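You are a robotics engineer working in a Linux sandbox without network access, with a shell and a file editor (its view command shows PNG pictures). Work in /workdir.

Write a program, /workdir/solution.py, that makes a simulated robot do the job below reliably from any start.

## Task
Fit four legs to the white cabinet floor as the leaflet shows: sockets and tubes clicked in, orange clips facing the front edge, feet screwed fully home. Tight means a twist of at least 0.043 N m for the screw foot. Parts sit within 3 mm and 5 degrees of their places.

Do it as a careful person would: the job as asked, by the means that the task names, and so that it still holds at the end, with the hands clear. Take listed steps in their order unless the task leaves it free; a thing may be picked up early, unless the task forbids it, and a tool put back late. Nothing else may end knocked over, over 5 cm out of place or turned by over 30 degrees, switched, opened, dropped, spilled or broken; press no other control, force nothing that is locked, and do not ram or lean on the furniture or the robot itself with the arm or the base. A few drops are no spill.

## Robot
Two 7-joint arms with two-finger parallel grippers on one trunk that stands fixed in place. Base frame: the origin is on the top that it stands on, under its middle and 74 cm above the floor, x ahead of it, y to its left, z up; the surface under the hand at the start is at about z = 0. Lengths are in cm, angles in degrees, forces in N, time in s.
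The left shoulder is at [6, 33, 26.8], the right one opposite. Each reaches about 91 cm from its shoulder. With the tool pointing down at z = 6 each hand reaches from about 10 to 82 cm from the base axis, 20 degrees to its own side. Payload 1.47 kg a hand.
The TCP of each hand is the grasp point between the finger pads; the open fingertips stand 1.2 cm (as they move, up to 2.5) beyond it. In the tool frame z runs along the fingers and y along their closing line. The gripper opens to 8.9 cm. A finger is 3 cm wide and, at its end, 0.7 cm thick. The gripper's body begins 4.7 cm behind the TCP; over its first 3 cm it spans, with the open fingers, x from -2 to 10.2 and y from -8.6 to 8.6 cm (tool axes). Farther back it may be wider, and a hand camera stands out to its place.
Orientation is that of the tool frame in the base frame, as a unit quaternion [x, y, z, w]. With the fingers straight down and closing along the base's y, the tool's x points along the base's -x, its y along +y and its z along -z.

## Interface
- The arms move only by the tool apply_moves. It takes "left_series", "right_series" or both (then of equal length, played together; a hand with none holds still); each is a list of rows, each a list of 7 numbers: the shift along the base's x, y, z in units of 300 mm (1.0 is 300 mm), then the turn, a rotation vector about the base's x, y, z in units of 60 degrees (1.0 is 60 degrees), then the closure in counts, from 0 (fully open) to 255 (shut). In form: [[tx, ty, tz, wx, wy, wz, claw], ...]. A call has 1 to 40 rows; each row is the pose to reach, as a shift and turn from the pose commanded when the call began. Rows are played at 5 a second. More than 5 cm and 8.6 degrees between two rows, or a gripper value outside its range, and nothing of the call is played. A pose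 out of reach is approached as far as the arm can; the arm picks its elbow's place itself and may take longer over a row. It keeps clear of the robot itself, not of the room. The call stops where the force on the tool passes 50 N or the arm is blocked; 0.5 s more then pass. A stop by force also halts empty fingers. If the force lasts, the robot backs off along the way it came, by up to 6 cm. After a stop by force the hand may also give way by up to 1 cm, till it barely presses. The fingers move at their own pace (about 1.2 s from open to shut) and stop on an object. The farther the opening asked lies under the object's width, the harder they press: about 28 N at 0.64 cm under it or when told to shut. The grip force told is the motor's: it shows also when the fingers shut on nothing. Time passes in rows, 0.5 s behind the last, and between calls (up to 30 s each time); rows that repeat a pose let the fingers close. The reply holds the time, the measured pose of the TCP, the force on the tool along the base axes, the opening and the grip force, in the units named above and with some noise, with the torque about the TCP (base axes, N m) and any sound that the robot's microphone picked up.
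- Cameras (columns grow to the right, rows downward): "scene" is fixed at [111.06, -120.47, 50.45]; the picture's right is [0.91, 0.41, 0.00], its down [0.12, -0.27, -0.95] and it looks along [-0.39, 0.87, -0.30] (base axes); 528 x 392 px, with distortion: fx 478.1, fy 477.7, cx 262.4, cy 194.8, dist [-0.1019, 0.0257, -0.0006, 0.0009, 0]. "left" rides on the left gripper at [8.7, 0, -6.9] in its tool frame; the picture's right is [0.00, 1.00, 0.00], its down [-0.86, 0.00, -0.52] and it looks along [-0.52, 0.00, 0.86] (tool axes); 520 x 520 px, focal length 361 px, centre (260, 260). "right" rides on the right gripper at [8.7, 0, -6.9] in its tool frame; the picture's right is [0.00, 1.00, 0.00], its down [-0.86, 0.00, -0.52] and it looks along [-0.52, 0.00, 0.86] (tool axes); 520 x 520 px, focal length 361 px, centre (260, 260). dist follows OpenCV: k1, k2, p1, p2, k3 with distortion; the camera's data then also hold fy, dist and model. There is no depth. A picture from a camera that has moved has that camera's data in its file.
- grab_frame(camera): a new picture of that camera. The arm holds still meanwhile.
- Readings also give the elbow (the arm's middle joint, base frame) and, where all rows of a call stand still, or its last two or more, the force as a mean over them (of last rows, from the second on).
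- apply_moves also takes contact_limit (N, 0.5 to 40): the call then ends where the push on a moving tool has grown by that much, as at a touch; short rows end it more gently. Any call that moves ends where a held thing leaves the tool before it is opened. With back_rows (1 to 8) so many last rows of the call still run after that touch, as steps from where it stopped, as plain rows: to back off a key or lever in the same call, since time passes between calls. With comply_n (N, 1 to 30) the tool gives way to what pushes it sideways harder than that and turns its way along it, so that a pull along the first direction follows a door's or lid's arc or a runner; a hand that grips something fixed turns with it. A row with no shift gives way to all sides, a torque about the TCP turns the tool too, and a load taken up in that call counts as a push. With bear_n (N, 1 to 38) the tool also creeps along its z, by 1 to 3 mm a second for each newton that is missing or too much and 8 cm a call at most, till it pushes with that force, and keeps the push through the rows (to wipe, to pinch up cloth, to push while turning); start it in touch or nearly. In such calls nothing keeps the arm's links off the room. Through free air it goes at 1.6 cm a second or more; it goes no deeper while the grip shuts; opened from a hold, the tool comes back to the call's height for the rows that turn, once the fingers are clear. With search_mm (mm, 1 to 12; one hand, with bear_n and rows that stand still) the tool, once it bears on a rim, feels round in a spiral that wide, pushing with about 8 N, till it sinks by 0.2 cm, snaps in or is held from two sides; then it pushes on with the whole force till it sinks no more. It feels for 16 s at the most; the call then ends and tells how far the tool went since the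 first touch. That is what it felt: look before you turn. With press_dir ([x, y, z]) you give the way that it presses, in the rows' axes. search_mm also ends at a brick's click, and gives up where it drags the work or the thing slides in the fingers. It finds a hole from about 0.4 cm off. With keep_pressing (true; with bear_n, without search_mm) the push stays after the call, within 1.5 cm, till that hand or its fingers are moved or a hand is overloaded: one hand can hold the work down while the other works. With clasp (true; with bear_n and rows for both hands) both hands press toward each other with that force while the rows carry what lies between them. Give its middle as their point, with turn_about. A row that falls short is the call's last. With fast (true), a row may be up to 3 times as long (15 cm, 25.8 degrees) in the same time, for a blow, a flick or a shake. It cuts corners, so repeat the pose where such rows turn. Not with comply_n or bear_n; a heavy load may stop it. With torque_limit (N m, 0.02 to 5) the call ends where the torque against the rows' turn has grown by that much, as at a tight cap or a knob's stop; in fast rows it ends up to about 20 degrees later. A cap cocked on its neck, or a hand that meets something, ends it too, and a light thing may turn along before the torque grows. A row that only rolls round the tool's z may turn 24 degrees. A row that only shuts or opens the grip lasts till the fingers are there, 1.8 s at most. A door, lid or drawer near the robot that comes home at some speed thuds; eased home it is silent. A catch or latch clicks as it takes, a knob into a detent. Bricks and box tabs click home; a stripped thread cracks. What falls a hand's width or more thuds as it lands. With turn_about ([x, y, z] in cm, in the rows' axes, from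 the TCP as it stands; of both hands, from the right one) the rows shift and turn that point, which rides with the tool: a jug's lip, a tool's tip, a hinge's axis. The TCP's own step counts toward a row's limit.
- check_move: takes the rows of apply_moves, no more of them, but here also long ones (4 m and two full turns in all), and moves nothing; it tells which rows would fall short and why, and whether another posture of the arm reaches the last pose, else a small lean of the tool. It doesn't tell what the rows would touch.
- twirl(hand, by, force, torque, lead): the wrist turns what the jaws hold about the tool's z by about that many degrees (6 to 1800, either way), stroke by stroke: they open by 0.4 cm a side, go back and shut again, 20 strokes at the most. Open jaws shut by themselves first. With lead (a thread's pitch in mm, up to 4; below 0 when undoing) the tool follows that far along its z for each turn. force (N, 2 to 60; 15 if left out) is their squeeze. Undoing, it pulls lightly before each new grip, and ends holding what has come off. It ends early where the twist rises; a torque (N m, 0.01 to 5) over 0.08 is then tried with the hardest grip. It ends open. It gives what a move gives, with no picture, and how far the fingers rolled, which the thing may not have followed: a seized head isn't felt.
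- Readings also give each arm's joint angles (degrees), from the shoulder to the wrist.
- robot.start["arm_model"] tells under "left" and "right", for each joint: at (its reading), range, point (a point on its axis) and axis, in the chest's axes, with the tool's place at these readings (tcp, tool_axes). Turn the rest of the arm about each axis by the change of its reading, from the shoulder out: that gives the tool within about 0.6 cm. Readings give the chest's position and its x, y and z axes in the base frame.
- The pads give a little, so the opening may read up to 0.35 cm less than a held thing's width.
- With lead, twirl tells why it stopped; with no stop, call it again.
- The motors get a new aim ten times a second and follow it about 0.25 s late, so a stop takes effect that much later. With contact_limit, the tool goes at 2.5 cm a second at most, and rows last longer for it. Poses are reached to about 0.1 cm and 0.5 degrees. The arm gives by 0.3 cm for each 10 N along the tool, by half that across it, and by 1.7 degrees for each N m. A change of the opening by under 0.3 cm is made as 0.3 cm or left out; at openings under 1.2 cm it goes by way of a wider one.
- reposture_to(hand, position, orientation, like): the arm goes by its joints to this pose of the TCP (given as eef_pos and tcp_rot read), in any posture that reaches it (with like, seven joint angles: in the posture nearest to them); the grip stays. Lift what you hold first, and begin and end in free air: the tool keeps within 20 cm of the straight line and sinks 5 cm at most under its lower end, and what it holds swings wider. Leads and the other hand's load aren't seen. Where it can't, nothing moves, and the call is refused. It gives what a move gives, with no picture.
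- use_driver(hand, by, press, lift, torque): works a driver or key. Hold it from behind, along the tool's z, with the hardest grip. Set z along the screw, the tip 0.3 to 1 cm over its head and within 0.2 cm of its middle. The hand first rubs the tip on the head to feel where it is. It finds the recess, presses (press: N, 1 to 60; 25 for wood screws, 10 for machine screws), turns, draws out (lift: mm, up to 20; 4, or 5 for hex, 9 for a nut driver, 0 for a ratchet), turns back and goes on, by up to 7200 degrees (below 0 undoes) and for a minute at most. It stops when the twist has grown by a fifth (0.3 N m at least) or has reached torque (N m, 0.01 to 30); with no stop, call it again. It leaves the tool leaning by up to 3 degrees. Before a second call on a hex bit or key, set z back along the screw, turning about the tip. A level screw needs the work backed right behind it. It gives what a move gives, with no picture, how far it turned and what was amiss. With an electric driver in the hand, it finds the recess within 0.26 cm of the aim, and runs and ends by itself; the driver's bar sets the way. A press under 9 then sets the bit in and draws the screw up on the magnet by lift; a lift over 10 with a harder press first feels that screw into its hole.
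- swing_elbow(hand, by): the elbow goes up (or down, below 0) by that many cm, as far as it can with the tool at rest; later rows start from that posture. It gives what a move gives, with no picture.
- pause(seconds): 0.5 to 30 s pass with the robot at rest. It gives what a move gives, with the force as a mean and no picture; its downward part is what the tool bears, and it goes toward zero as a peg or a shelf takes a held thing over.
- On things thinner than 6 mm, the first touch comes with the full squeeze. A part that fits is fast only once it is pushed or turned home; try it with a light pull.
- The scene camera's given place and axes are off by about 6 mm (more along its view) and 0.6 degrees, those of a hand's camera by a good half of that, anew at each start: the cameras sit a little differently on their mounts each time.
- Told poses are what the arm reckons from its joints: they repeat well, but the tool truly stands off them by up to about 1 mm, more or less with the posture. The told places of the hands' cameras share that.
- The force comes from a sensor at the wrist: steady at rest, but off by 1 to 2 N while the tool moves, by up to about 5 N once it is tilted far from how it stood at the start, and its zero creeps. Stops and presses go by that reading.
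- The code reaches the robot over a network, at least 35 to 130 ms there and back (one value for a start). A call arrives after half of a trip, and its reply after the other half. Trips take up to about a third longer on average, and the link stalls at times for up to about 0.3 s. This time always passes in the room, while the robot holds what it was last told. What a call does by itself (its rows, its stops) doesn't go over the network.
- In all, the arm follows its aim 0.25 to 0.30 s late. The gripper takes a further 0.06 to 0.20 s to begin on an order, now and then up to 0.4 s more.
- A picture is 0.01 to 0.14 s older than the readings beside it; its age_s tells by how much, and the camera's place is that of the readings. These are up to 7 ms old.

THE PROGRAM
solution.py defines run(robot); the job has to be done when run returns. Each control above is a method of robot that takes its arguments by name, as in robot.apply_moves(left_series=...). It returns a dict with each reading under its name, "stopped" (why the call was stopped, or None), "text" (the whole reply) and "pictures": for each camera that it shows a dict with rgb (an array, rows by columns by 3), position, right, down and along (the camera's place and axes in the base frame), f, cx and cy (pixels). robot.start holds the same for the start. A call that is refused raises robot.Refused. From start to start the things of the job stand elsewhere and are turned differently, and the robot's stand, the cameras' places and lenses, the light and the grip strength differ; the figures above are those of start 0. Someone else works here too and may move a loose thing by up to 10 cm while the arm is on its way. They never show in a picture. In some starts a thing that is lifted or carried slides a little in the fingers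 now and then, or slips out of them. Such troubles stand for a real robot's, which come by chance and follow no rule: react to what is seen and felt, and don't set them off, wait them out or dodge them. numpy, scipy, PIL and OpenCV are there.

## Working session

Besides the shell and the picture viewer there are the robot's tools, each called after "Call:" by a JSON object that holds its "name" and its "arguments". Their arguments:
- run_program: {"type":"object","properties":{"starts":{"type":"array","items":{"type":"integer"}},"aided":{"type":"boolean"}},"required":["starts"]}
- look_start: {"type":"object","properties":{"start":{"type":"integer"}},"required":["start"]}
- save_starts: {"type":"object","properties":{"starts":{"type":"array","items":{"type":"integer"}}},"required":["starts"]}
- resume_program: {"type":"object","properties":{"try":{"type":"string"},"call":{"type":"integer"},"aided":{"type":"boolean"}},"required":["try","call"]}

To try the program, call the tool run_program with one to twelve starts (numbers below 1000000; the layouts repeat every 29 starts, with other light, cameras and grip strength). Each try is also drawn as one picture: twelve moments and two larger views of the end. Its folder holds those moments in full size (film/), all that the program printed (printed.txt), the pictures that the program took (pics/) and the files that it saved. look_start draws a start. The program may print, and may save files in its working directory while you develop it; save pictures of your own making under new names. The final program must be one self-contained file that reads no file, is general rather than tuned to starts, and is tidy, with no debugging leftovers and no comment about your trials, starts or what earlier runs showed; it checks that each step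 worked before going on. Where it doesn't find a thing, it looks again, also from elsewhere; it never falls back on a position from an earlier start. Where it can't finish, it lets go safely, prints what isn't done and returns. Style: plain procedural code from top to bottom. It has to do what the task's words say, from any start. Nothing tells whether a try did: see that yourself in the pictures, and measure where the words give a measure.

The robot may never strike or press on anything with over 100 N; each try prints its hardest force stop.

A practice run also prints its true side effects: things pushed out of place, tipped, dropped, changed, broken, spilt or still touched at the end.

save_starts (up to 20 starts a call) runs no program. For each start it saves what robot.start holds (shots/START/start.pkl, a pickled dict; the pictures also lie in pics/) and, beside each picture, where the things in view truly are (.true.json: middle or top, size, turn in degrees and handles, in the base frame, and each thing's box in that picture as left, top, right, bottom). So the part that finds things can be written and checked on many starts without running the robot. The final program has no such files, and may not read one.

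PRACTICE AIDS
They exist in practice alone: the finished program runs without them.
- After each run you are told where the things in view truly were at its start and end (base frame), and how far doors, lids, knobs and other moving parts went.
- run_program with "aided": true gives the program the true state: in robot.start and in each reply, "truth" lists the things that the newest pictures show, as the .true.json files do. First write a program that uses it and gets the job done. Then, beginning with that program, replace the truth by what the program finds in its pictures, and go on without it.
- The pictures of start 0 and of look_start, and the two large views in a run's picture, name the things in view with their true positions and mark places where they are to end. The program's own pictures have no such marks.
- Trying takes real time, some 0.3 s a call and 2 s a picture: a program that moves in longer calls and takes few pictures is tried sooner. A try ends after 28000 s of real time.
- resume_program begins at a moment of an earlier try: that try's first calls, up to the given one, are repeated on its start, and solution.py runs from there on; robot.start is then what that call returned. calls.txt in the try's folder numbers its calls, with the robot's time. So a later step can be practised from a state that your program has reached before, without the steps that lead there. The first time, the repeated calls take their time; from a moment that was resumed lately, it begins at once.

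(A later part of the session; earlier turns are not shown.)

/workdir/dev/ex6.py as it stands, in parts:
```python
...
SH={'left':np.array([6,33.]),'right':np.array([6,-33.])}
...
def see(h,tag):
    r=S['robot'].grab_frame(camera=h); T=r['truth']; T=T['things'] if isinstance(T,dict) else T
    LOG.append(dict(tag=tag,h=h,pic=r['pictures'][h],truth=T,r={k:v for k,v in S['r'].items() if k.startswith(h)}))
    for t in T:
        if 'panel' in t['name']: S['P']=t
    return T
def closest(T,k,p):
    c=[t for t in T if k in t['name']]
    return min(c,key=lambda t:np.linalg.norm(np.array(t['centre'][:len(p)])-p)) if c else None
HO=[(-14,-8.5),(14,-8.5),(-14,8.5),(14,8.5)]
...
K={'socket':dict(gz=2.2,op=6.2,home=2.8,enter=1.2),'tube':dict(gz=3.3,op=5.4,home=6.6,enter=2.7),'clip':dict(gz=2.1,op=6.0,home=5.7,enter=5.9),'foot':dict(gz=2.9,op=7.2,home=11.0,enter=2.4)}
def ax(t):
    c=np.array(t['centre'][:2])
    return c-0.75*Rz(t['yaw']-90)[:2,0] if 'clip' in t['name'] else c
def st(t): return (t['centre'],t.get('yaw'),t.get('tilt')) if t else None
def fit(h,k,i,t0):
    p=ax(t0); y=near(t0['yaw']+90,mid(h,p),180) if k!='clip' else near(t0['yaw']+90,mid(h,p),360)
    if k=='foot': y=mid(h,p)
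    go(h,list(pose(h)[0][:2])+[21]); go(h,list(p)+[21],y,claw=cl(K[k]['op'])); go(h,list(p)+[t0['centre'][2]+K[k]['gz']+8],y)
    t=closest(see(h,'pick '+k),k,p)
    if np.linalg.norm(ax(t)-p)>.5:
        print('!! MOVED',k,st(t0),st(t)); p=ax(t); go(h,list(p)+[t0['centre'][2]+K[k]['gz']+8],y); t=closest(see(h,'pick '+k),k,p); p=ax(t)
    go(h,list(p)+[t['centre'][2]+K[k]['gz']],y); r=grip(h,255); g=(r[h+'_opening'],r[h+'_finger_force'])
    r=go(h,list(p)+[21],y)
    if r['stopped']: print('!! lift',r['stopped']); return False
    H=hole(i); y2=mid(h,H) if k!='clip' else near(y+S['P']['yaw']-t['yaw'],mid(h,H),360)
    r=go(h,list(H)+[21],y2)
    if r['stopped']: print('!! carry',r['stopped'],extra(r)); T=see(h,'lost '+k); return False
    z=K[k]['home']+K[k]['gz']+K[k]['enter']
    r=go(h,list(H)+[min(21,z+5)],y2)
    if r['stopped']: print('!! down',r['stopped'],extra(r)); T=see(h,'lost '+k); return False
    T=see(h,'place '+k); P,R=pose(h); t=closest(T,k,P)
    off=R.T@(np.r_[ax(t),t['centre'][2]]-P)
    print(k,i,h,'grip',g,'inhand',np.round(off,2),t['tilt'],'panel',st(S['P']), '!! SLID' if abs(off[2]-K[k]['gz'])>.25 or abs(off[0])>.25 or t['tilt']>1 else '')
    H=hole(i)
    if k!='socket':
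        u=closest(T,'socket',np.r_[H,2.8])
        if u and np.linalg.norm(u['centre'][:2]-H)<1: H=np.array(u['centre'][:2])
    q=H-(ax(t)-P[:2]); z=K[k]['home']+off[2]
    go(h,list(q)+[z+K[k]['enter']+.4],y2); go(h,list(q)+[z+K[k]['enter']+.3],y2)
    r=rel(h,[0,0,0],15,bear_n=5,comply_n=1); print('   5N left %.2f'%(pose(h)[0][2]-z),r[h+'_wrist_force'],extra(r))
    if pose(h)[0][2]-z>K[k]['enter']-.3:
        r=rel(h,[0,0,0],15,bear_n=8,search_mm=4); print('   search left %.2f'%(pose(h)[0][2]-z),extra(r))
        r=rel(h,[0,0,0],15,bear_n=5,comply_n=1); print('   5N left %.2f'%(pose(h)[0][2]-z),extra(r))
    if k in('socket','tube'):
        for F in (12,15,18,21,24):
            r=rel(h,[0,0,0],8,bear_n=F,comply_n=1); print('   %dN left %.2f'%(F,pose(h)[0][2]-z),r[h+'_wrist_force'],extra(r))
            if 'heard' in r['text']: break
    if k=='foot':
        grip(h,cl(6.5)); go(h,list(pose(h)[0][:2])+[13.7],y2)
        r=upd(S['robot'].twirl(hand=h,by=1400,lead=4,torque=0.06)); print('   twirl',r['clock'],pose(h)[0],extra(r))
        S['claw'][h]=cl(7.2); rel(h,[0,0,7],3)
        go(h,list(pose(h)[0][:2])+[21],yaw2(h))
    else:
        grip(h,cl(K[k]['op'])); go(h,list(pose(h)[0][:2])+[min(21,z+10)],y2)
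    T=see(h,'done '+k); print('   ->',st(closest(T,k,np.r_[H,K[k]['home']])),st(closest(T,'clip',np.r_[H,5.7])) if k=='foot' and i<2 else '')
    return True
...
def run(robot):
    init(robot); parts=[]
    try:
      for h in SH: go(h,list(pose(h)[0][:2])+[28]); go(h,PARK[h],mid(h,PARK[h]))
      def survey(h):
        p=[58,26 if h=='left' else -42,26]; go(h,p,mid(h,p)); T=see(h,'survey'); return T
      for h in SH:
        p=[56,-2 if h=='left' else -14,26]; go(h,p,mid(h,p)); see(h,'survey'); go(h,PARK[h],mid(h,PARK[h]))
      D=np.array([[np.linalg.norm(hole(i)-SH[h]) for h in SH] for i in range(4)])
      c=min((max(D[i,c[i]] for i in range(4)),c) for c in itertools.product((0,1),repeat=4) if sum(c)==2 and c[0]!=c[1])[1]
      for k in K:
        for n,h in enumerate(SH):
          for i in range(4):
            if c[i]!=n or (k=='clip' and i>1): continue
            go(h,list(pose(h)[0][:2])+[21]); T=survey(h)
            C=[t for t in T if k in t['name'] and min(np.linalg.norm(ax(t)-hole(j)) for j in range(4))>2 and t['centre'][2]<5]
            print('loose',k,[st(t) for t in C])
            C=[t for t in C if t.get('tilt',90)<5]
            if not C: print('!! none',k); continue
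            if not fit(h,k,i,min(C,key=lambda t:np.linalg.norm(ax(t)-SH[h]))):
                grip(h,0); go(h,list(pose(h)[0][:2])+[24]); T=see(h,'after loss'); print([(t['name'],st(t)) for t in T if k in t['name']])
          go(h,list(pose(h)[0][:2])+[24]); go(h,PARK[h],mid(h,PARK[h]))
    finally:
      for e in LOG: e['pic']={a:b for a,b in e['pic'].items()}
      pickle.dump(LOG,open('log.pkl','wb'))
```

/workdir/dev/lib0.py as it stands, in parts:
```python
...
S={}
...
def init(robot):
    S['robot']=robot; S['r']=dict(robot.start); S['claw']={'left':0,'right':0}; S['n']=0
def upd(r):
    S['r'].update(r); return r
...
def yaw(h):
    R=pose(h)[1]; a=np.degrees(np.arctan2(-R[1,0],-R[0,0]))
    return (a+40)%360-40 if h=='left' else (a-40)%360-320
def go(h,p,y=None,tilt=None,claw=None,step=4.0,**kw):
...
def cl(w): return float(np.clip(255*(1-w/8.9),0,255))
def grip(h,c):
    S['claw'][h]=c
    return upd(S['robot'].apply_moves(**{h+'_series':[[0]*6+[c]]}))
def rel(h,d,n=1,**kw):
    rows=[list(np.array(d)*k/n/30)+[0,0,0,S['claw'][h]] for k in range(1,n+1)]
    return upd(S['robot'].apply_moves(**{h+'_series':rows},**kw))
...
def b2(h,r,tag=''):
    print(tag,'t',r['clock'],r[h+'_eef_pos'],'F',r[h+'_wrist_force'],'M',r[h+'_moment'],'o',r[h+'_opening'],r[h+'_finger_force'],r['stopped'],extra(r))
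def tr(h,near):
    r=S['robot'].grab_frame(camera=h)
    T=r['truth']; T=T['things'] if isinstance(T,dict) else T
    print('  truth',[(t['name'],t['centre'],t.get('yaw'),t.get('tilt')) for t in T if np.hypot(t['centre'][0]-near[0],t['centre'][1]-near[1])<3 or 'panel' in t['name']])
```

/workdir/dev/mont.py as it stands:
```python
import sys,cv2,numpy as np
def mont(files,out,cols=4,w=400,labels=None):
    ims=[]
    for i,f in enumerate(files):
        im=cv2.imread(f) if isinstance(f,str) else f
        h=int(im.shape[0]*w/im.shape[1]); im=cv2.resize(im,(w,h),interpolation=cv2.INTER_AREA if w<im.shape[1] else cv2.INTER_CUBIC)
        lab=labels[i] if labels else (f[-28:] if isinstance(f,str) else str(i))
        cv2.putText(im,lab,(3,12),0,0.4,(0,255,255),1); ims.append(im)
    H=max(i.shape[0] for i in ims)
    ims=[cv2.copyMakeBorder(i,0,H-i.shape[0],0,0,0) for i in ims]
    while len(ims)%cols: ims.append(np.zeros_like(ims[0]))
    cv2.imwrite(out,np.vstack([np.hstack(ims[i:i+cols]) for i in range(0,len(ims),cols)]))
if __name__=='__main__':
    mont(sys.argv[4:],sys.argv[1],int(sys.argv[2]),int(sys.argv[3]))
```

```bash
cd /workdir; cat > dev/ex7.py <<'E'
def run(robot):
    init(robot); h='left'; S['claw'][h]=cl(7.2)
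    F=[40.4,22.6]; y=yaw(h); print(y); tr(h,F)
    for z in (9,7.5,6.5,5.4):
        b2(h,go(h,F+[z],y)); tr(h,F)
    for w in (6.4,5.8,5.4,5.0,4.4):
        b2(h,grip(h,cl(w))); tr(h,F)
    b2(h,go(h,F+[12],y)); tr(h,F)
E
cat dev/lib0.py dev/ex7.py > solution.py
```

```text
(no output)
```

Call:
{"name": "resume_program", "arguments": {"try": "runs/009_start3", "call": 247, "aided": true}}

```text
start 3: the program ran to its end; ended at 367 s after 21 calls; force stops 0; side effects: none; picture: runs/010_start3/film.png
truly, at the start (base frame, cm): cabinet floor panel middle [50.9, -7.9, 0.9], turned 95.0 degrees; toe kick clip middle [63.0, -39.8, 2.9], turned -170.0 degrees; toe kick clip middle [68.8, 25.1, 2.9], turned -4.0 degrees; leg socket middle [56.2, -46.2, 3.2], turned 100.0 degrees; leg tube middle [48.9, -47.5, 4.7], turned 100.0 degrees; screw foot middle [41.3, -48.9, 2.9], turned 100.0 degrees; leg socket middle [60.8, 21.9, 3.2], turned 86.0 degrees; leg tube middle [53.3, 22.4, 4.7], turned 86.0 degrees; screw foot middle [40.4, 22.6, 2.5], turned 61.0 degrees; leg socket middle [54.7, -37.5, 3.2], turned 100.0 degrees; leg tube middle [47.3, -38.9, 4.7], turned 100.0 degrees; screw foot middle [39.7, -40.2, 2.9], turned 100.0 degrees; leg socket middle [61.3, 30.7, 3.2], turned 86.0 degrees; leg tube middle [53.8, 31.2, 4.7], turned 86.0 degrees; screw foot middle [46.2, 31.6, 2.9], turned 86.0 degrees; leg leaflet middle [21.8, -5.4, 13.3], turned 91.0 degrees
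truly, at the end (base frame, cm): cabinet floor panel middle [50.9, -7.9, 0.9], turned 95.0 degrees; toe kick clip middle [61.3, -21.0, 5.7], turned 100.0 degrees; toe kick clip middle [58.9, 6.9, 5.7], turned 94.0 degrees; leg socket middle [43.7, -22.6, 2.8], turned 105.0 degrees; leg tube middle [43.7, -22.6, 6.6], turned 106.0 degrees; screw foot middle [41.3, -48.9, 2.9], turned 100.0 degrees; leg socket middle [41.2, 5.3, 2.8], turned 52.0 degrees; leg tube middle [41.2, 5.3, 6.6], turned 52.0 degrees; screw foot middle [37.7, 17.9, 1.9], turned 65.0 degrees; leg socket middle [60.6, -21.1, 2.8], turned 102.0 degrees; leg tube middle [60.6, -21.1, 6.6], turned 102.0 degrees; screw foot middle [39.7, -40.2, 2.9], turned 100.0 degrees; leg socket middle [58.1, 6.8, 2.8], turned 64.0 degrees; leg tube middle [58.1, 6.8, 6.6], turned 64.0 degrees; screw foot middle [46.1, 31.6, 2.9], turned 86.0 degrees; right leg board middle [57.0, 26.5, 1.1], turned 86.0 degrees
163.20377794069924
  truth [('cabinet floor panel', [50.9, -7.9, 0.9], 95.0, 0), ('screw foot', [40.4, 22.6, 2.5], 61.0, 0)]
 t 356.9 [40.35, 22.59, 8.98] F [0.0, -0.2, 0.0] M [0.02, 0.0, 0.01] o 7.2 0.1 None []
  truth [('cabinet floor panel', [50.9, -7.9, 0.9], 95.0, 0)]
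 t 357.9 [40.44, 22.59, 7.53] F [0.1, 0.0, 0.2] M [0.0, 0.04, 0.0] o 7.2 0.1 None []
  truth [('cabinet floor panel', [50.9, -7.9, 0.9], 95.0, 0)]
 t 358.8 [40.39, 22.6, 6.46] F [-0.3, -0.2, 0.0] M [0.03, -0.03, 0.01] o 7.2 0.1 None []
  truth [('cabinet floor panel', [50.9, -7.9, 0.9], 95.0, 0)]
 t 359.8 [40.41, 22.62, 5.41] F [0.0, -0.2, 0.1] M [0.03, 0.01, 0.01] o 7.2 0.1 None []
  truth [('cabinet floor panel', [50.9, -7.9, 0.9], 95.0, 0)]
 t 360.9 [40.39, 22.61, 5.41] F [0.2, 0.0, 0.0] M [0.0, 0.04, 0.0] o 6.39 0.1 None []
  truth [('cabinet floor panel', [50.9, -7.9, 0.9], 95.0, 0)]
 t 362.0 [40.4, 22.61, 5.41] F [0.0, -0.5, 0.0] M [0.06, 0.01, 0.0] o 5.79 0.1 None []
  truth [('cabinet floor panel', [50.9, -7.9, 0.9], 95.0, 0)]
 t 363.5 [40.4, 22.61, 5.41] F [0.0, -0.2, 0.0] M [0.03, 0.02, 0.01] o 5.4 0.0 None []
  truth [('cabinet floor panel', [50.9, -7.9, 0.9], 95.0, 0)]
 t 365.0 [40.4, 22.61, 5.41] F [0.1, -0.2, 0.0] M [0.03, 0.04, 0.01] o 5.01 0.1 None []
  truth [('cabinet floor panel', [50.9, -7.9, 0.9], 95.0, 0)]
 t 366.2 [40.4, 22.61, 5.41] F [0.3, -0.3, 0.1] M [0.04, 0.06, 0.0] o 4.41 0.1 None []
  truth [('cabinet floor panel', [50.9, -7.9, 0.9], 95.0, 0)]
 t 367.3 [40.39, 22.66, 12.02] F [0.2, 0.2, 0.0] M [-0.02, 0.04, 0.0] o 4.41 0.0 None []
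  truth [('cabinet floor panel', [50.9, -7.9, 0.9], 95.0, 0)]
```

```bash
cd /workdir; cat $(ls -d runs/* | tail -1)/printed.txt | cut -c1-220 | head -10;  cat > dev/ex8.py <<'E'
def roll(h,deg,step,lead=0.4,**kw):
    n=int(np.ceil(abs(deg)/step))
    rows=[[0,0,-lead*deg/360*k/n/30,0,0,-deg*k/n/60,S['claw'][h]] for k in range(1,n+1)]
    return upd(S['robot'].apply_moves(**{h+'_series':rows},**kw))
def run(robot):
    init(robot); h='left'; S['claw'][h]=cl(6.5)
    H=[57.8,6.3]; tr(h,H); b2(h,S['r']); print(S['r'][h+'_joint angles'])
    b2(h,roll(h,-125,23,0),'wind'); print(S['r'][h+'_joint angles'])
    for i in range(4):
        b2(h,grip(h,255)); b2(h,roll(h,245,20,torque_limit=0.05),'turn'); print(S['r'][h+'_joint angles'],yaw(h)); tr(h,H)
        b2(h,grip(h,cl(6.3))); b2(h,roll(h,-245,23,0),'wind'); print(S['r'][h+'_joint angles'])
    b2(h,grip(h,255))
    for i in range(45):
        r=roll(h,3,3); r=upd(robot.pause(seconds=1)); print('%.1f'%yaw(h),r[h+'_moment'],r[h+'_wrist_force'])
        if i%3==2 or r[h+'_moment'][2]>.04: tr(h,H)
E
cat dev/lib0.py dev/ex8.py > solution.py
```

```text
163.20377794069924
  truth [('cabinet floor panel', [50.9, -7.9, 0.9], 95.0, 0), ('screw foot', [40.4, 22.6, 2.5], 61.0, 0)]
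 t 356.9 [40.35, 22.59, 8.98] F [0.0, -0.2, 0.0] M [0.02, 0.0, 0.01] o 7.2 0.1 None []
  truth [('cabinet floor panel', [50.9, -7.9, 0.9], 95.0, 0)]
 t 357.9 [40.44, 22.59, 7.53] F [0.1, 0.0, 0.2] M [0.0, 0.04, 0.0] o 7.2 0.1 None []
  truth [('cabinet floor panel', [50.9, -7.9, 0.9], 95.0, 0)]
 t 358.8 [40.39, 22.6, 6.46] F [-0.3, -0.2, 0.0] M [0.03, -0.03, 0.01] o 7.2 0.1 None []
  truth [('cabinet floor panel', [50.9, -7.9, 0.9], 95.0, 0)]
 t 359.8 [40.41, 22.62, 5.41] F [0.0, -0.2, 0.1] M [0.03, 0.01, 0.01] o 7.2 0.1 None []
  truth [('cabinet floor panel', [50.9, -7.9, 0.9], 95.0, 0)]
```

Call:
{"name": "resume_program", "arguments": {"try": "runs/009_start1", "call": 258, "aided": true}}

```text
start 1: the program ran to its end; ended at 538 s after 134 calls; force stops 0; side effects: lg foot3 is still touched; picture: runs/011_start1/film.png
truly, at the start (base frame, cm): cabinet floor panel middle [49.8, -8.1, 0.9], turned 92.0 degrees; toe kick clip middle [63.6, -39.0, 2.9], turned -168.0 degrees; toe kick clip middle [67.2, 32.8, 2.9], turned 27.0 degrees; leg socket middle [57.1, -45.7, 3.2], turned 102.0 degrees; leg tube middle [49.8, -47.3, 4.7], turned 102.0 degrees; screw foot middle [42.3, -49.0, 2.9], turned 102.0 degrees; leg socket middle [61.9, 26.0, 3.2], turned 117.0 degrees; leg tube middle [55.2, 22.7, 4.7], turned 117.0 degrees; screw foot middle [48.3, 19.2, 2.9], turned 117.0 degrees; leg socket middle [55.2, -37.1, 3.2], turned 102.0 degrees; leg tube middle [47.9, -38.7, 4.7], turned 102.0 degrees; screw foot middle [40.4, -40.4, 2.9], turned 102.0 degrees; leg socket middle [57.9, 33.9, 3.2], turned 117.0 degrees; leg tube middle [51.2, 30.5, 4.7], turned 117.0 degrees; screw foot middle [44.4, 27.0, 2.9], turned 117.0 degrees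; left leg board middle [52.3, -42.3, 1.1], turned 102.0 degrees
truly, at the end (base frame, cm): cabinet floor panel middle [49.8, -8.0, 0.9], turned 92.0 degrees; toe kick clip middle [59.5, -21.6, 5.7], turned 90.0 degrees; toe kick clip middle [58.3, 5.9, 5.8], turned 56.0 degrees; leg socket middle [41.8, -22.4, 2.8], turned 107.0 degrees; leg tube middle [41.8, -22.4, 6.6], turned 107.0 degrees; screw foot middle [42.3, -49.0, 2.9], turned 102.0 degrees; leg socket middle [40.7, 5.6, 2.8], turned 51.0 degrees; leg tube middle [40.7, 5.6, 6.6], turned 51.0 degrees; screw foot middle [48.3, 19.2, 2.9], turned 117.0 degrees; leg socket middle [58.8, -21.7, 2.8], turned 103.0 degrees; leg tube middle [58.8, -21.7, 6.6], turned 102.0 degrees; screw foot middle [40.4, -40.4, 2.9], turned 102.0 degrees; leg socket middle [57.7, 6.3, 2.9], turned 28.0 degrees; leg tube middle [57.7, 6.3, 6.7], turned 28.0 degrees; screw foot middle [57.7, 6.3, 9.9], turned 63.0 degrees; right leg board middle [56.3, 28.2, 1.1], turned 117.0 degrees
4, 6.3, 5.7], 87.0, 0), ('leg socket', [57.7, 6.3, 2.8], 58.0, 0), ('leg tube', [57.7, 6.3, 6.6], 59.0, 0), ('screw foot', [57.7, 6.3, 9.8], 96.0, 0)]
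172.4 [0.08, 0.07, 0.05] [0.0, 0.2, -0.8]
  truth [('cabinet floor panel', [49.8, -8.0, 0.9], 92.0, 0), ('toe kick clip', [58.4, 6.3, 5.7], 86.0, 0), ('leg socket', [57.7, 6.3, 2.8], 57.0, 0), ('leg tube', [57.7, 6.3, 6.6], 58.0, 0), ('screw foot', [57.7, 6.3, 9.8], 93.0, 0)]
169.4 [0.03, 0.01, 0.04] [0.3, -0.5, -0.1]
  truth [('cabinet floor panel', [49.8, -8.0, 0.9], 92.0, 0), ('toe kick clip', [58.4, 6.2, 5.8], 83.0, 0), ('leg socket', [57.7, 6.3, 2.9], 54.0, 0), ('leg tube', [57.7, 6.3, 6.6], 55.0, 0), ('screw foot', [57.7, 6.3, 9.9], 90.0, 0)]
166.4 [-0.02, 0.0, 0.04] [0.3, -0.2, -0.1]
163.3 [-0.1, 0.02, 0.07] [0.4, 0.3, -0.1]
  truth [('cabinet floor panel', [49.8, -8.0, 0.9], 92.0, 0), ('toe kick clip', [58.4, 6.2, 5.8], 77.0, 0), ('leg socket', [57.7, 6.3, 2.9], 48.0, 0), ('leg tube', [57.7, 6.3, 6.7], 49.0, 0), ('screw foot', [57.7, 6.3, 9.9], 84.0, 0)]
160.5 [0.02, 0.01, 0.05] [0.3, -0.4, -0.2]
  truth [('cabinet floor panel', [49.8, -8.0, 0.9], 92.0, 0), ('toe kick clip', [58.4, 6.1, 5.8], 74.0, 0), ('leg socket', [57.7, 6.3, 2.9], 45.0, 0), ('leg tube', [57.7, 6.3, 6.7], 46.0, 0), ('screw foot', [57.7, 6.3, 9.9], 81.0, 0)]
157.7 [0.0, -0.01, 0.05] [0.2, -0.3, 0.0]
  truth [('cabinet floor panel', [49.8, -8.0, 0.9], 92.0, 0), ('toe kick clip', [58.4, 6.1, 5.8], 71.0, 0), ('leg socket', [57.7, 6.3, 2.9], 43.0, 0), ('leg tube', [57.7, 6.3, 6.7], 43.0, 0), ('screw foot', [57.7, 6.3, 9.9], 78.0, 0)]
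154.7 [0.0, -0.03, 0.04] [0.2, -0.3, -0.3]
151.8 [-0.05, 0.04, 0.07] [0.6, 0.0, -0.2]
  truth [('cabinet floor panel', [49.8, -8.0, 0.9], 92.0, 0), ('toe kick clip', [58.4, 6.0, 5.8], 65.0, 0), ('leg socket', [57.7, 6.3, 2.9], 37.0, 0), ('leg tube', [57.7, 6.3, 6.7], 37.0, 0), ('screw foot', [57.7, 6.3, 9.9], 72.0, 0)]
148.4 [-0.03, 0.08, 0.04] [0.2, 0.1, 0.2]
145.6 [-0.02, 0.06, 0.06] [0.3, -0.2, 0.4]
  truth [('cabinet floor panel', [49.8, -8.0, 0.9], 92.0, 0), ('toe kick clip', [58.3, 5.9, 5.9], 59.0, 0), ('leg socket', [57.7, 6.3, 3.0], 31.0, 0), ('leg tube', [57.7, 6.3, 6.7], 31.0, 0), ('screw foot', [57.7, 6.3, 9.9], 66.0, 0)]
142.7 [-0.02, 0.04, 0.06] [-0.3, 0.3, 2.8]
  truth [('cabinet floor panel', [49.8, -8.0, 0.9], 92.0, 0), ('toe kick clip', [58.3, 5.9, 5.8], 56.0, 0), ('leg socket', [57.7, 6.3, 2.9], 28.0, 0), ('leg tube', [57.7, 6.3, 6.7], 28.0, 0), ('screw foot', [57.7, 6.3, 9.9], 63.0, 0)]
```

```bash
cd /workdir; cat $(ls -d runs/* | tail -1)/printed.txt | sed "s/'cabinet floor panel'/P/;s/'toe kick clip'/C/;s/'leg socket'/S/;s/'leg tube'/T/;s/'screw foot'/F/" | cut -c1-220 | head -90
```

```text
  truth [(P, [49.8, -8.0, 0.9], 92.0, 0), (C, [58.5, 6.3, 5.7], 91.0, 0), (S, [57.7, 6.3, 2.8], 62.0, 0), (T, [57.7, 6.3, 6.6], 63.0, 0), (F, [57.7, 6.3, 11.0], 98.0, 0)]
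 t 376.3 [57.73, 6.31, 13.44] F [0.1, -0.2, 0.1] M [0.0, 0.02, -0.02] o 6.53 0.0 None []
[14.2, 27.7, 15.5, 96.4, -8.1, 57.4, 5.1]
wind t 378.4 [57.72, 6.36, 13.44] F [0.2, 0.0, 0.2] M [0.0, 0.04, -0.02] o 6.53 0.0 None []
[31.7, 26.3, -5.4, 97.7, 3.3, 55.6, 122.5]
 t 380.4 [57.72, 6.35, 13.46] F [0.3, -0.1, 0.4] M [0.01, 0.06, -0.02] o 5.12 27.2 None []
turn t 384.5 [57.68, 6.29, 13.19] F [0.7, 0.1, 0.6] M [-0.05, 0.03, -0.02] o 5.12 27.3 None []
[-1.3, 31.3, 34.8, 96.7, -20.8, 58.5, -107.0] 32.267537843755804
  truth [(P, [49.8, -8.0, 0.9], 92.0, 0), (C, [58.5, 6.3, 5.7], 91.0, 0), (S, [57.7, 6.3, 2.8], 62.0, 0), (T, [57.7, 6.3, 6.6], 63.0, 0), (F, [57.7, 6.3, 10.7], -147.0, 0)]
 t 385.9 [57.67, 6.29, 13.18] F [0.4, 0.3, 0.1] M [-0.04, 0.06, -0.02] o 6.27 0.1 None []
wind t 388.8 [57.67, 6.33, 13.14] F [0.2, -0.2, 0.0] M [0.0, 0.05, -0.01] o 6.27 0.0 None []
[33.4, 26.5, -7.2, 98.0, 4.0, 55.2, 122.3]
 t 390.8 [57.71, 6.32, 13.16] F [0.4, 0.1, 0.6] M [-0.03, 0.06, -0.01] o 5.12 27.7 None []
turn t 394.1 [57.69, 6.29, 12.9] F [0.7, -0.1, 0.3] M [-0.01, 0.09, -0.02] o 5.12 27.3 None []
[-1.9, 31.6, 35.4, 97.0, -21.4, 58.1, -106.7] 32.267981118730205
  truth [(P, [49.8, -8.0, 0.9], 92.0, 0), (C, [58.5, 6.3, 5.7], 91.0, 0), (S, [57.7, 6.3, 2.8], 62.0, 0), (T, [57.7, 6.3, 6.6], 63.0, 0), (F, [57.7, 6.3, 10.4], -32.0, 0)]
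 t 395.5 [57.69, 6.29, 12.9] F [0.5, 0.0, 0.2] M [-0.03, 0.07, -0.02] o 6.24 0.0 None []
wind t 398.4 [57.71, 6.28, 12.93] F [0.0, -0.3, 0.2] M [0.04, 0.0, -0.02] o 6.24 0.1 None []
[33.1, 26.7, -6.8, 98.1, 4.1, 54.8, 122.2]
 t 400.4 [57.72, 6.28, 12.93] F [0.0, -0.3, 0.2] M [0.03, 0.0, -0.02] o 5.09 28.2 None []
turn t 403.8 [57.73, 6.32, 12.66] F [1.4, 0.1, 0.2] M [0.09, -0.06, -0.03] o 5.09 27.7 None []
[-2.3, 32.3, 36.0, 96.7, -22.1, 58.3, -106.2] 32.409636333509354
  truth [(P, [49.8, -8.0, 0.9], 92.0, 0), (C, [58.5, 6.3, 5.7], 91.0, 0), (S, [57.7, 6.3, 2.8], 62.0, 0), (T, [57.7, 6.3, 6.6], 63.0, 0), (F, [57.7, 6.3, 10.2], 83.0, 0)]
 t 405.2 [57.72, 6.32, 12.65] F [0.3, -0.2, -0.1] M [0.01, 0.04, -0.02] o 6.34 0.0 None []
wind t 408.1 [57.68, 6.25, 12.61] F [0.1, 0.1, 0.3] M [-0.03, 0.01, -0.03] o 6.34 0.1 None []
[33.0, 27.2, -6.7, 97.9, 3.6, 54.9, 122.6]
 t 410.1 [57.71, 6.29, 12.65] F [-0.1, 0.2, 0.4] M [-0.06, 0.01, -0.01] o 5.09 27.5 None []
turn t 413.4 [57.71, 6.28, 12.4] F [0.9, 0.1, 0.8] M [-0.08, 0.01, -0.01] o 5.09 27.5 None []
[-0.9, 32.1, 34.4, 96.7, -21.1, 58.0, -106.8] 32.409879124854314
  truth [(P, [49.8, -8.0, 0.9], 92.0, 0), (C, [58.5, 6.3, 5.7], 91.0, 0), (S, [57.7, 6.3, 2.8], 62.0, 0), (T, [57.7, 6.3, 6.6], 63.0, 0), (F, [57.7, 6.3, 9.9], -162.0, 0)]
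 t 414.6 [57.7, 6.28, 12.39] F [0.2, 0.4, 0.1] M [-0.07, 0.03, -0.02] o 6.34 0.0 None []
wind t 417.6 [57.74, 6.36, 12.32] F [0.4, 0.1, 0.5] M [-0.04, 0.06, -0.02] o 6.34 0.1 None []
[34.1, 27.2, -8.1, 98.5, 4.7, 54.1, 121.6]
 t 419.6 [57.72, 6.35, 12.33] F [0.1, 0.1, 0.6] M [-0.04, 0.05, -0.02] o 5.06 27.2 None []
274.6 [-0.03, 0.04, -0.03] [0.3, 0.1, 0.3]
271.3 [-0.05, 0.06, -0.02] [0.4, 0.3, 0.3]
268.5 [-0.03, 0.04, -0.03] [0.3, 0.0, 0.4]
  truth [(P, [49.8, -8.0, 0.9], 92.0, 0), (C, [58.5, 6.3, 5.7], 91.0, 0), (S, [57.7, 6.3, 2.8], 62.0, 0), (T, [57.7, 6.3, 6.6], 63.0, 0), (F, [57.7, 6.3, 9.9], -171.0, 0)]
265.5 [-0.04, 0.02, -0.02] [0.2, 0.1, 0.0]
262.5 [0.0, 0.03, -0.02] [0.3, -0.1, 0.1]
259.6 [0.0, 0.04, -0.03] [0.4, -0.1, 0.3]
  truth [(P, [49.8, -8.0, 0.9], 92.0, 0), (C, [58.5, 6.3, 5.7], 91.0, 0), (S, [57.7, 6.3, 2.8], 62.0, 0), (T, [57.7, 6.3, 6.6], 63.0, 0), (F, [57.7, 6.3, 9.9], 180.0, 0)]
256.4 [-0.04, 0.07, -0.02] [0.6, 0.1, 0.5]
253.5 [-0.02, -0.01, -0.03] [0.1, 0.0, 0.4]
250.5 [0.0, 0.0, -0.01] [0.0, -0.2, 0.5]
  truth [(P, [49.8, -8.0, 0.9], 92.0, 0), (C, [58.5, 6.3, 5.7], 91.0, 0), (S, [57.7, 6.3, 2.8], 62.0, 0), (T, [57.7, 6.3, 6.6], 63.0, 0), (F, [57.7, 6.3, 9.9], 171.0, 0)]
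247.2 [-0.07, 0.05, -0.03] [0.4, 0.2, 0.2]
244.4 [-0.02, 0.01, -0.02] [0.3, -0.2, 0.3]
241.3 [-0.04, 0.01, -0.03] [0.2, 0.2, 0.3]
  truth [(P, [49.8, -8.0, 0.9], 92.0, 0), (C, [58.5, 6.3, 5.7], 91.0, 0), (S, [57.7, 6.3, 2.8], 62.0, 0), (T, [57.7, 6.3, 6.6], 63.0, 0), (F, [57.7, 6.3, 9.9], 162.0, 0)]
238.3 [-0.05, 0.03, -0.01] [0.1, 0.2, 0.2]
235.3 [-0.01, 0.03, -0.02] [0.3, -0.1, 0.5]
232.6 [-0.03, 0.04, -0.01] [0.6, 0.0, 0.3]
  truth [(P, [49.8, -8.0, 0.9], 92.0, 0), (C, [58.5, 6.3, 5.7], 91.0, 0), (S, [57.7, 6.3, 2.8], 62.0, 0), (T, [57.7, 6.3, 6.6], 63.0, 0), (F, [57.7, 6.3, 9.9], 153.0, 0)]
229.5 [-0.03, -0.01, -0.02] [0.5, 0.1, 0.0]
226.4 [-0.1, 0.03, -0.01] [0.5, 0.3, 0.0]
223.6 [-0.03, 0.02, -0.01] [0.5, -0.1, 0.2]
  truth [(P, [49.8, -8.0, 0.9], 92.0, 0), (C, [58.4, 6.3, 5.7], 91.0, 0), (S, [57.7, 6.3, 2.8], 62.0, 0), (T, [57.7, 6.3, 6.6], 63.0, 0), (F, [57.7, 6.3, 9.8], 144.0, 0)]
220.4 [-0.02, 0.05, -0.02] [0.8, 0.1, 0.2]
217.7 [-0.03, 0.07, -0.01] [0.9, 0.0, 0.1]
214.7 [-0.02, 0.03, 0.0] [0.5, -0.2, 0.2]
  truth [(P, [49.8, -8.0, 0.9], 92.0, 0), (C, [58.4, 6.3, 5.7], 91.0, 0), (S, [57.7, 6.3, 2.8], 62.0, 0), (T, [57.7, 6.3, 6.6], 63.0, 0), (F, [57.7, 6.3, 9.8], 135.0, 0)]
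211.6 [-0.05, -0.01, -0.02] [0.5, 0.0, -0.1]
208.2 [0.0, 0.04, -0.02] [0.1, 0.7, -3.1]
205.5 [0.01, -0.01, 0.0] [0.2, -0.1, -3.1]
  truth [(P, [49.8, -8.1, 0.9], 92.0, 0), (C, [58.5, 6.3, 5.7], 91.0, 0), (S, [57.7, 6.3, 2.8], 62.0, 0), (T, [57.7, 6.3, 6.6], 63.0, 0), (F, [57.7, 6.2, 9.8], 126.0, 0)]
202.3 [-0.06, 0.03, 0.0] [0.3, 0.2, -3.3]
199.6 [0.0, 0.02, 0.02] [0.3, -0.2, -0.6]
196.4 [-0.03, 0.0, 0.02] [-0.1, 0.2, -3.1]
  truth [(P, [49.8, -8.0, 0.9], 92.0, 0), (C, [58.4, 6.3, 5.7], 91.0, 0), (S, [57.7, 6.3, 2.8], 62.0, 0), (T, [57.7, 6.3, 6.6], 63.0, 0), (F, [57.7, 6.3, 9.8], 117.0, 0)]
193.6 [-0.06, -0.01, 0.03] [0.2, 0.1, -3.5]
190.6 [0.0, 0.0, 0.02] [0.3, -0.3, -3.2]
187.5 [-0.04, 0.02, 0.02] [0.5, -0.1, -3.2]
  truth [(P, [49.7, -8.0, 0.9], 92.0, 0), (C, [58.4, 6.3, 5.7], 91.0, 0), (S, [57.7, 6.3, 2.8], 62.0, 0), (T, [57.7, 6.3, 6.6], 62.0, 0), (F, [57.7, 6.3, 9.8], 108.0, 0)]
184.4 [-0.02, 0.0, 0.05] [0.3, -0.4, -3.2]
  truth [(P, [49.8, -8.0, 0.9], 92.0, 0), (C, [58.4, 6.3, 5.7], 89.0, 0), (S, [57.7, 6.3, 2.8], 61.0, 0), (T, [57.7, 6.3, 6.6], 61.0, 0), (F, [57.7, 6.3, 9.8], 105.0, 0)]
181.4 [-0.03, 0.06, 0.04] [0.7, -0.1, -0.8]
178.6 [0.0, 0.0, 0.05] [0.4, -0.4, -0.4]
  truth [(P, [49.8, -8.0, 0.9], 92.0, 0), (C, [58.4, 6.3, 5.7], 87.0, 0), (S, [57.7, 6.3, 2.8], 58.0, 0), (T, [57.7, 6.3, 6.6], 59.0, 0), (F, [57.7, 6.3, 9.8], 99.0, 0)]
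175.6 [-0.03, 0.01, 0.05] [0.5, -0.1, -0.2]
  truth [(P, [49.8, -8.0, 0.9], 92.0, 0), (C, [58.4, 6.3, 5.7], 87.0, 0), (S, [57.7, 6.3, 2.8], 58.0, 0), (T, [57.7, 6.3, 6.6], 59.0, 0), (F, [57.7, 6.3, 9.8], 96.0, 0)]
172.4 [0.08, 0.07, 0.05] [0.0, 0.2, -0.8]
  truth [(P, [49.8, -8.0, 0.9], 92.0, 0), (C, [58.4, 6.3, 5.7], 86.0, 0), (S, [57.7, 6.3, 2.8], 57.0, 0), (T, [57.7, 6.3, 6.6], 58.0, 0), (F, [57.7, 6.3, 9.8], 93.0, 0)]
169.4 [0.03, 0.01, 0.04] [0.3, -0.5, -0.1]
  truth [(P, [49.8, -8.0, 0.9], 92.0, 0), (C, [58.4, 6.2, 5.8], 83.0, 0), (S, [57.7, 6.3, 2.9], 54.0, 0), (T, [57.7, 6.3, 6.6], 55.0, 0), (F, [57.7, 6.3, 9.9], 90.0, 0)]
166.4 [-0.02, 0.0, 0.04] [0.3, -0.2, -0.1]
163.3 [-0.1, 0.02, 0.07] [0.4, 0.3, -0.1]
  truth [(P, [49.8, -8.0, 0.9], 92.0, 0), (C, [58.4, 6.2, 5.8], 77.0, 0), (S, [57.7, 6.3, 2.9], 48.0, 0), (T, [57.7, 6.3, 6.7], 49.0, 0), (F, [57.7, 6.3, 9.9], 84.0, 0)]
160.5 [0.02, 0.01, 0.05] [0.3, -0.4, -0.2]
  truth [(P, [49.8, -8.0, 0.9], 92.0, 0), (C, [58.4, 6.1, 5.8], 74.0, 0), (S, [57.7, 6.3, 2.9], 45.0, 0), (T, [57.7, 6.3, 6.7], 46.0, 0), (F, [57.7, 6.3, 9.9], 81.0, 0)]
```

```bash
cd /workdir; python3 dev/mont.py pics/m1.png 4 400 $(ls runs/010_start3/pics/*left.png | tail -11 | head -8); python3 - <<'E'
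s=open('/workdir/dev/ex6.py').read()
a=s.index("    if k=='foot':\n        grip"); b=s.index("        grip(h,cl(K[k]['op'])); go")
s=s[:a]+"    if 1:\n"+s[b:]
s=s.replace("g=(r[h+'_opening'],r[h+'_finger_force'])","g=(r[h+'_opening'],r[h+'_finger_force'])\n    if g[0]<2: print('!! empty',k,st(t)); return False")
s=s.replace("(12,15,18,21,24)","(18,21,24)").replace("rel(h,[0,0,0],15,bear_n=5,comply_n=1)","rel(h,[0,0,0],25 if k=='clip' else 12,bear_n=5,comply_n=1)")
s=s.replace("print([(t['name'],st(t)) for t in T if k in t['name']])","print('!! after',[st(t) for t in T if k in t['name']])")
s=s.replace("""    for t in T:
        if 'panel' in t['name']: S['P']=t""","""    for t in T:
        if 'panel' in t['name'] or 'board' in t['name']:
            o=S.get(t['name'])
            if o and np.linalg.norm(np.subtract(o['centre'],t['centre']))>.5: print('!! shifted',t['name'],st(o),st(t),tag)
            S[t['name']]=t
        if 'panel' in t['name']: S['P']=t""")
s=s.replace("if not fit(h,k,i,min(C,key=lambda t:np.linalg.norm(ax(t)-SH[h]))):","if not fit(h,k,i,min(C,key=lambda t:np.linalg.norm(ax(t)-SH[h]))):").replace("C=[t for t in C if t.get('tilt',90)<5]","C=[t for t in C if t.get('tilt',90)<5 and np.linalg.norm(ax(t)-SH[h])<68]")
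open('/workdir/dev/ex6.py','w').write(s)
E
cat dev/lib0.py dev/ex6.py > solution.py
```

```text
(no output)
```

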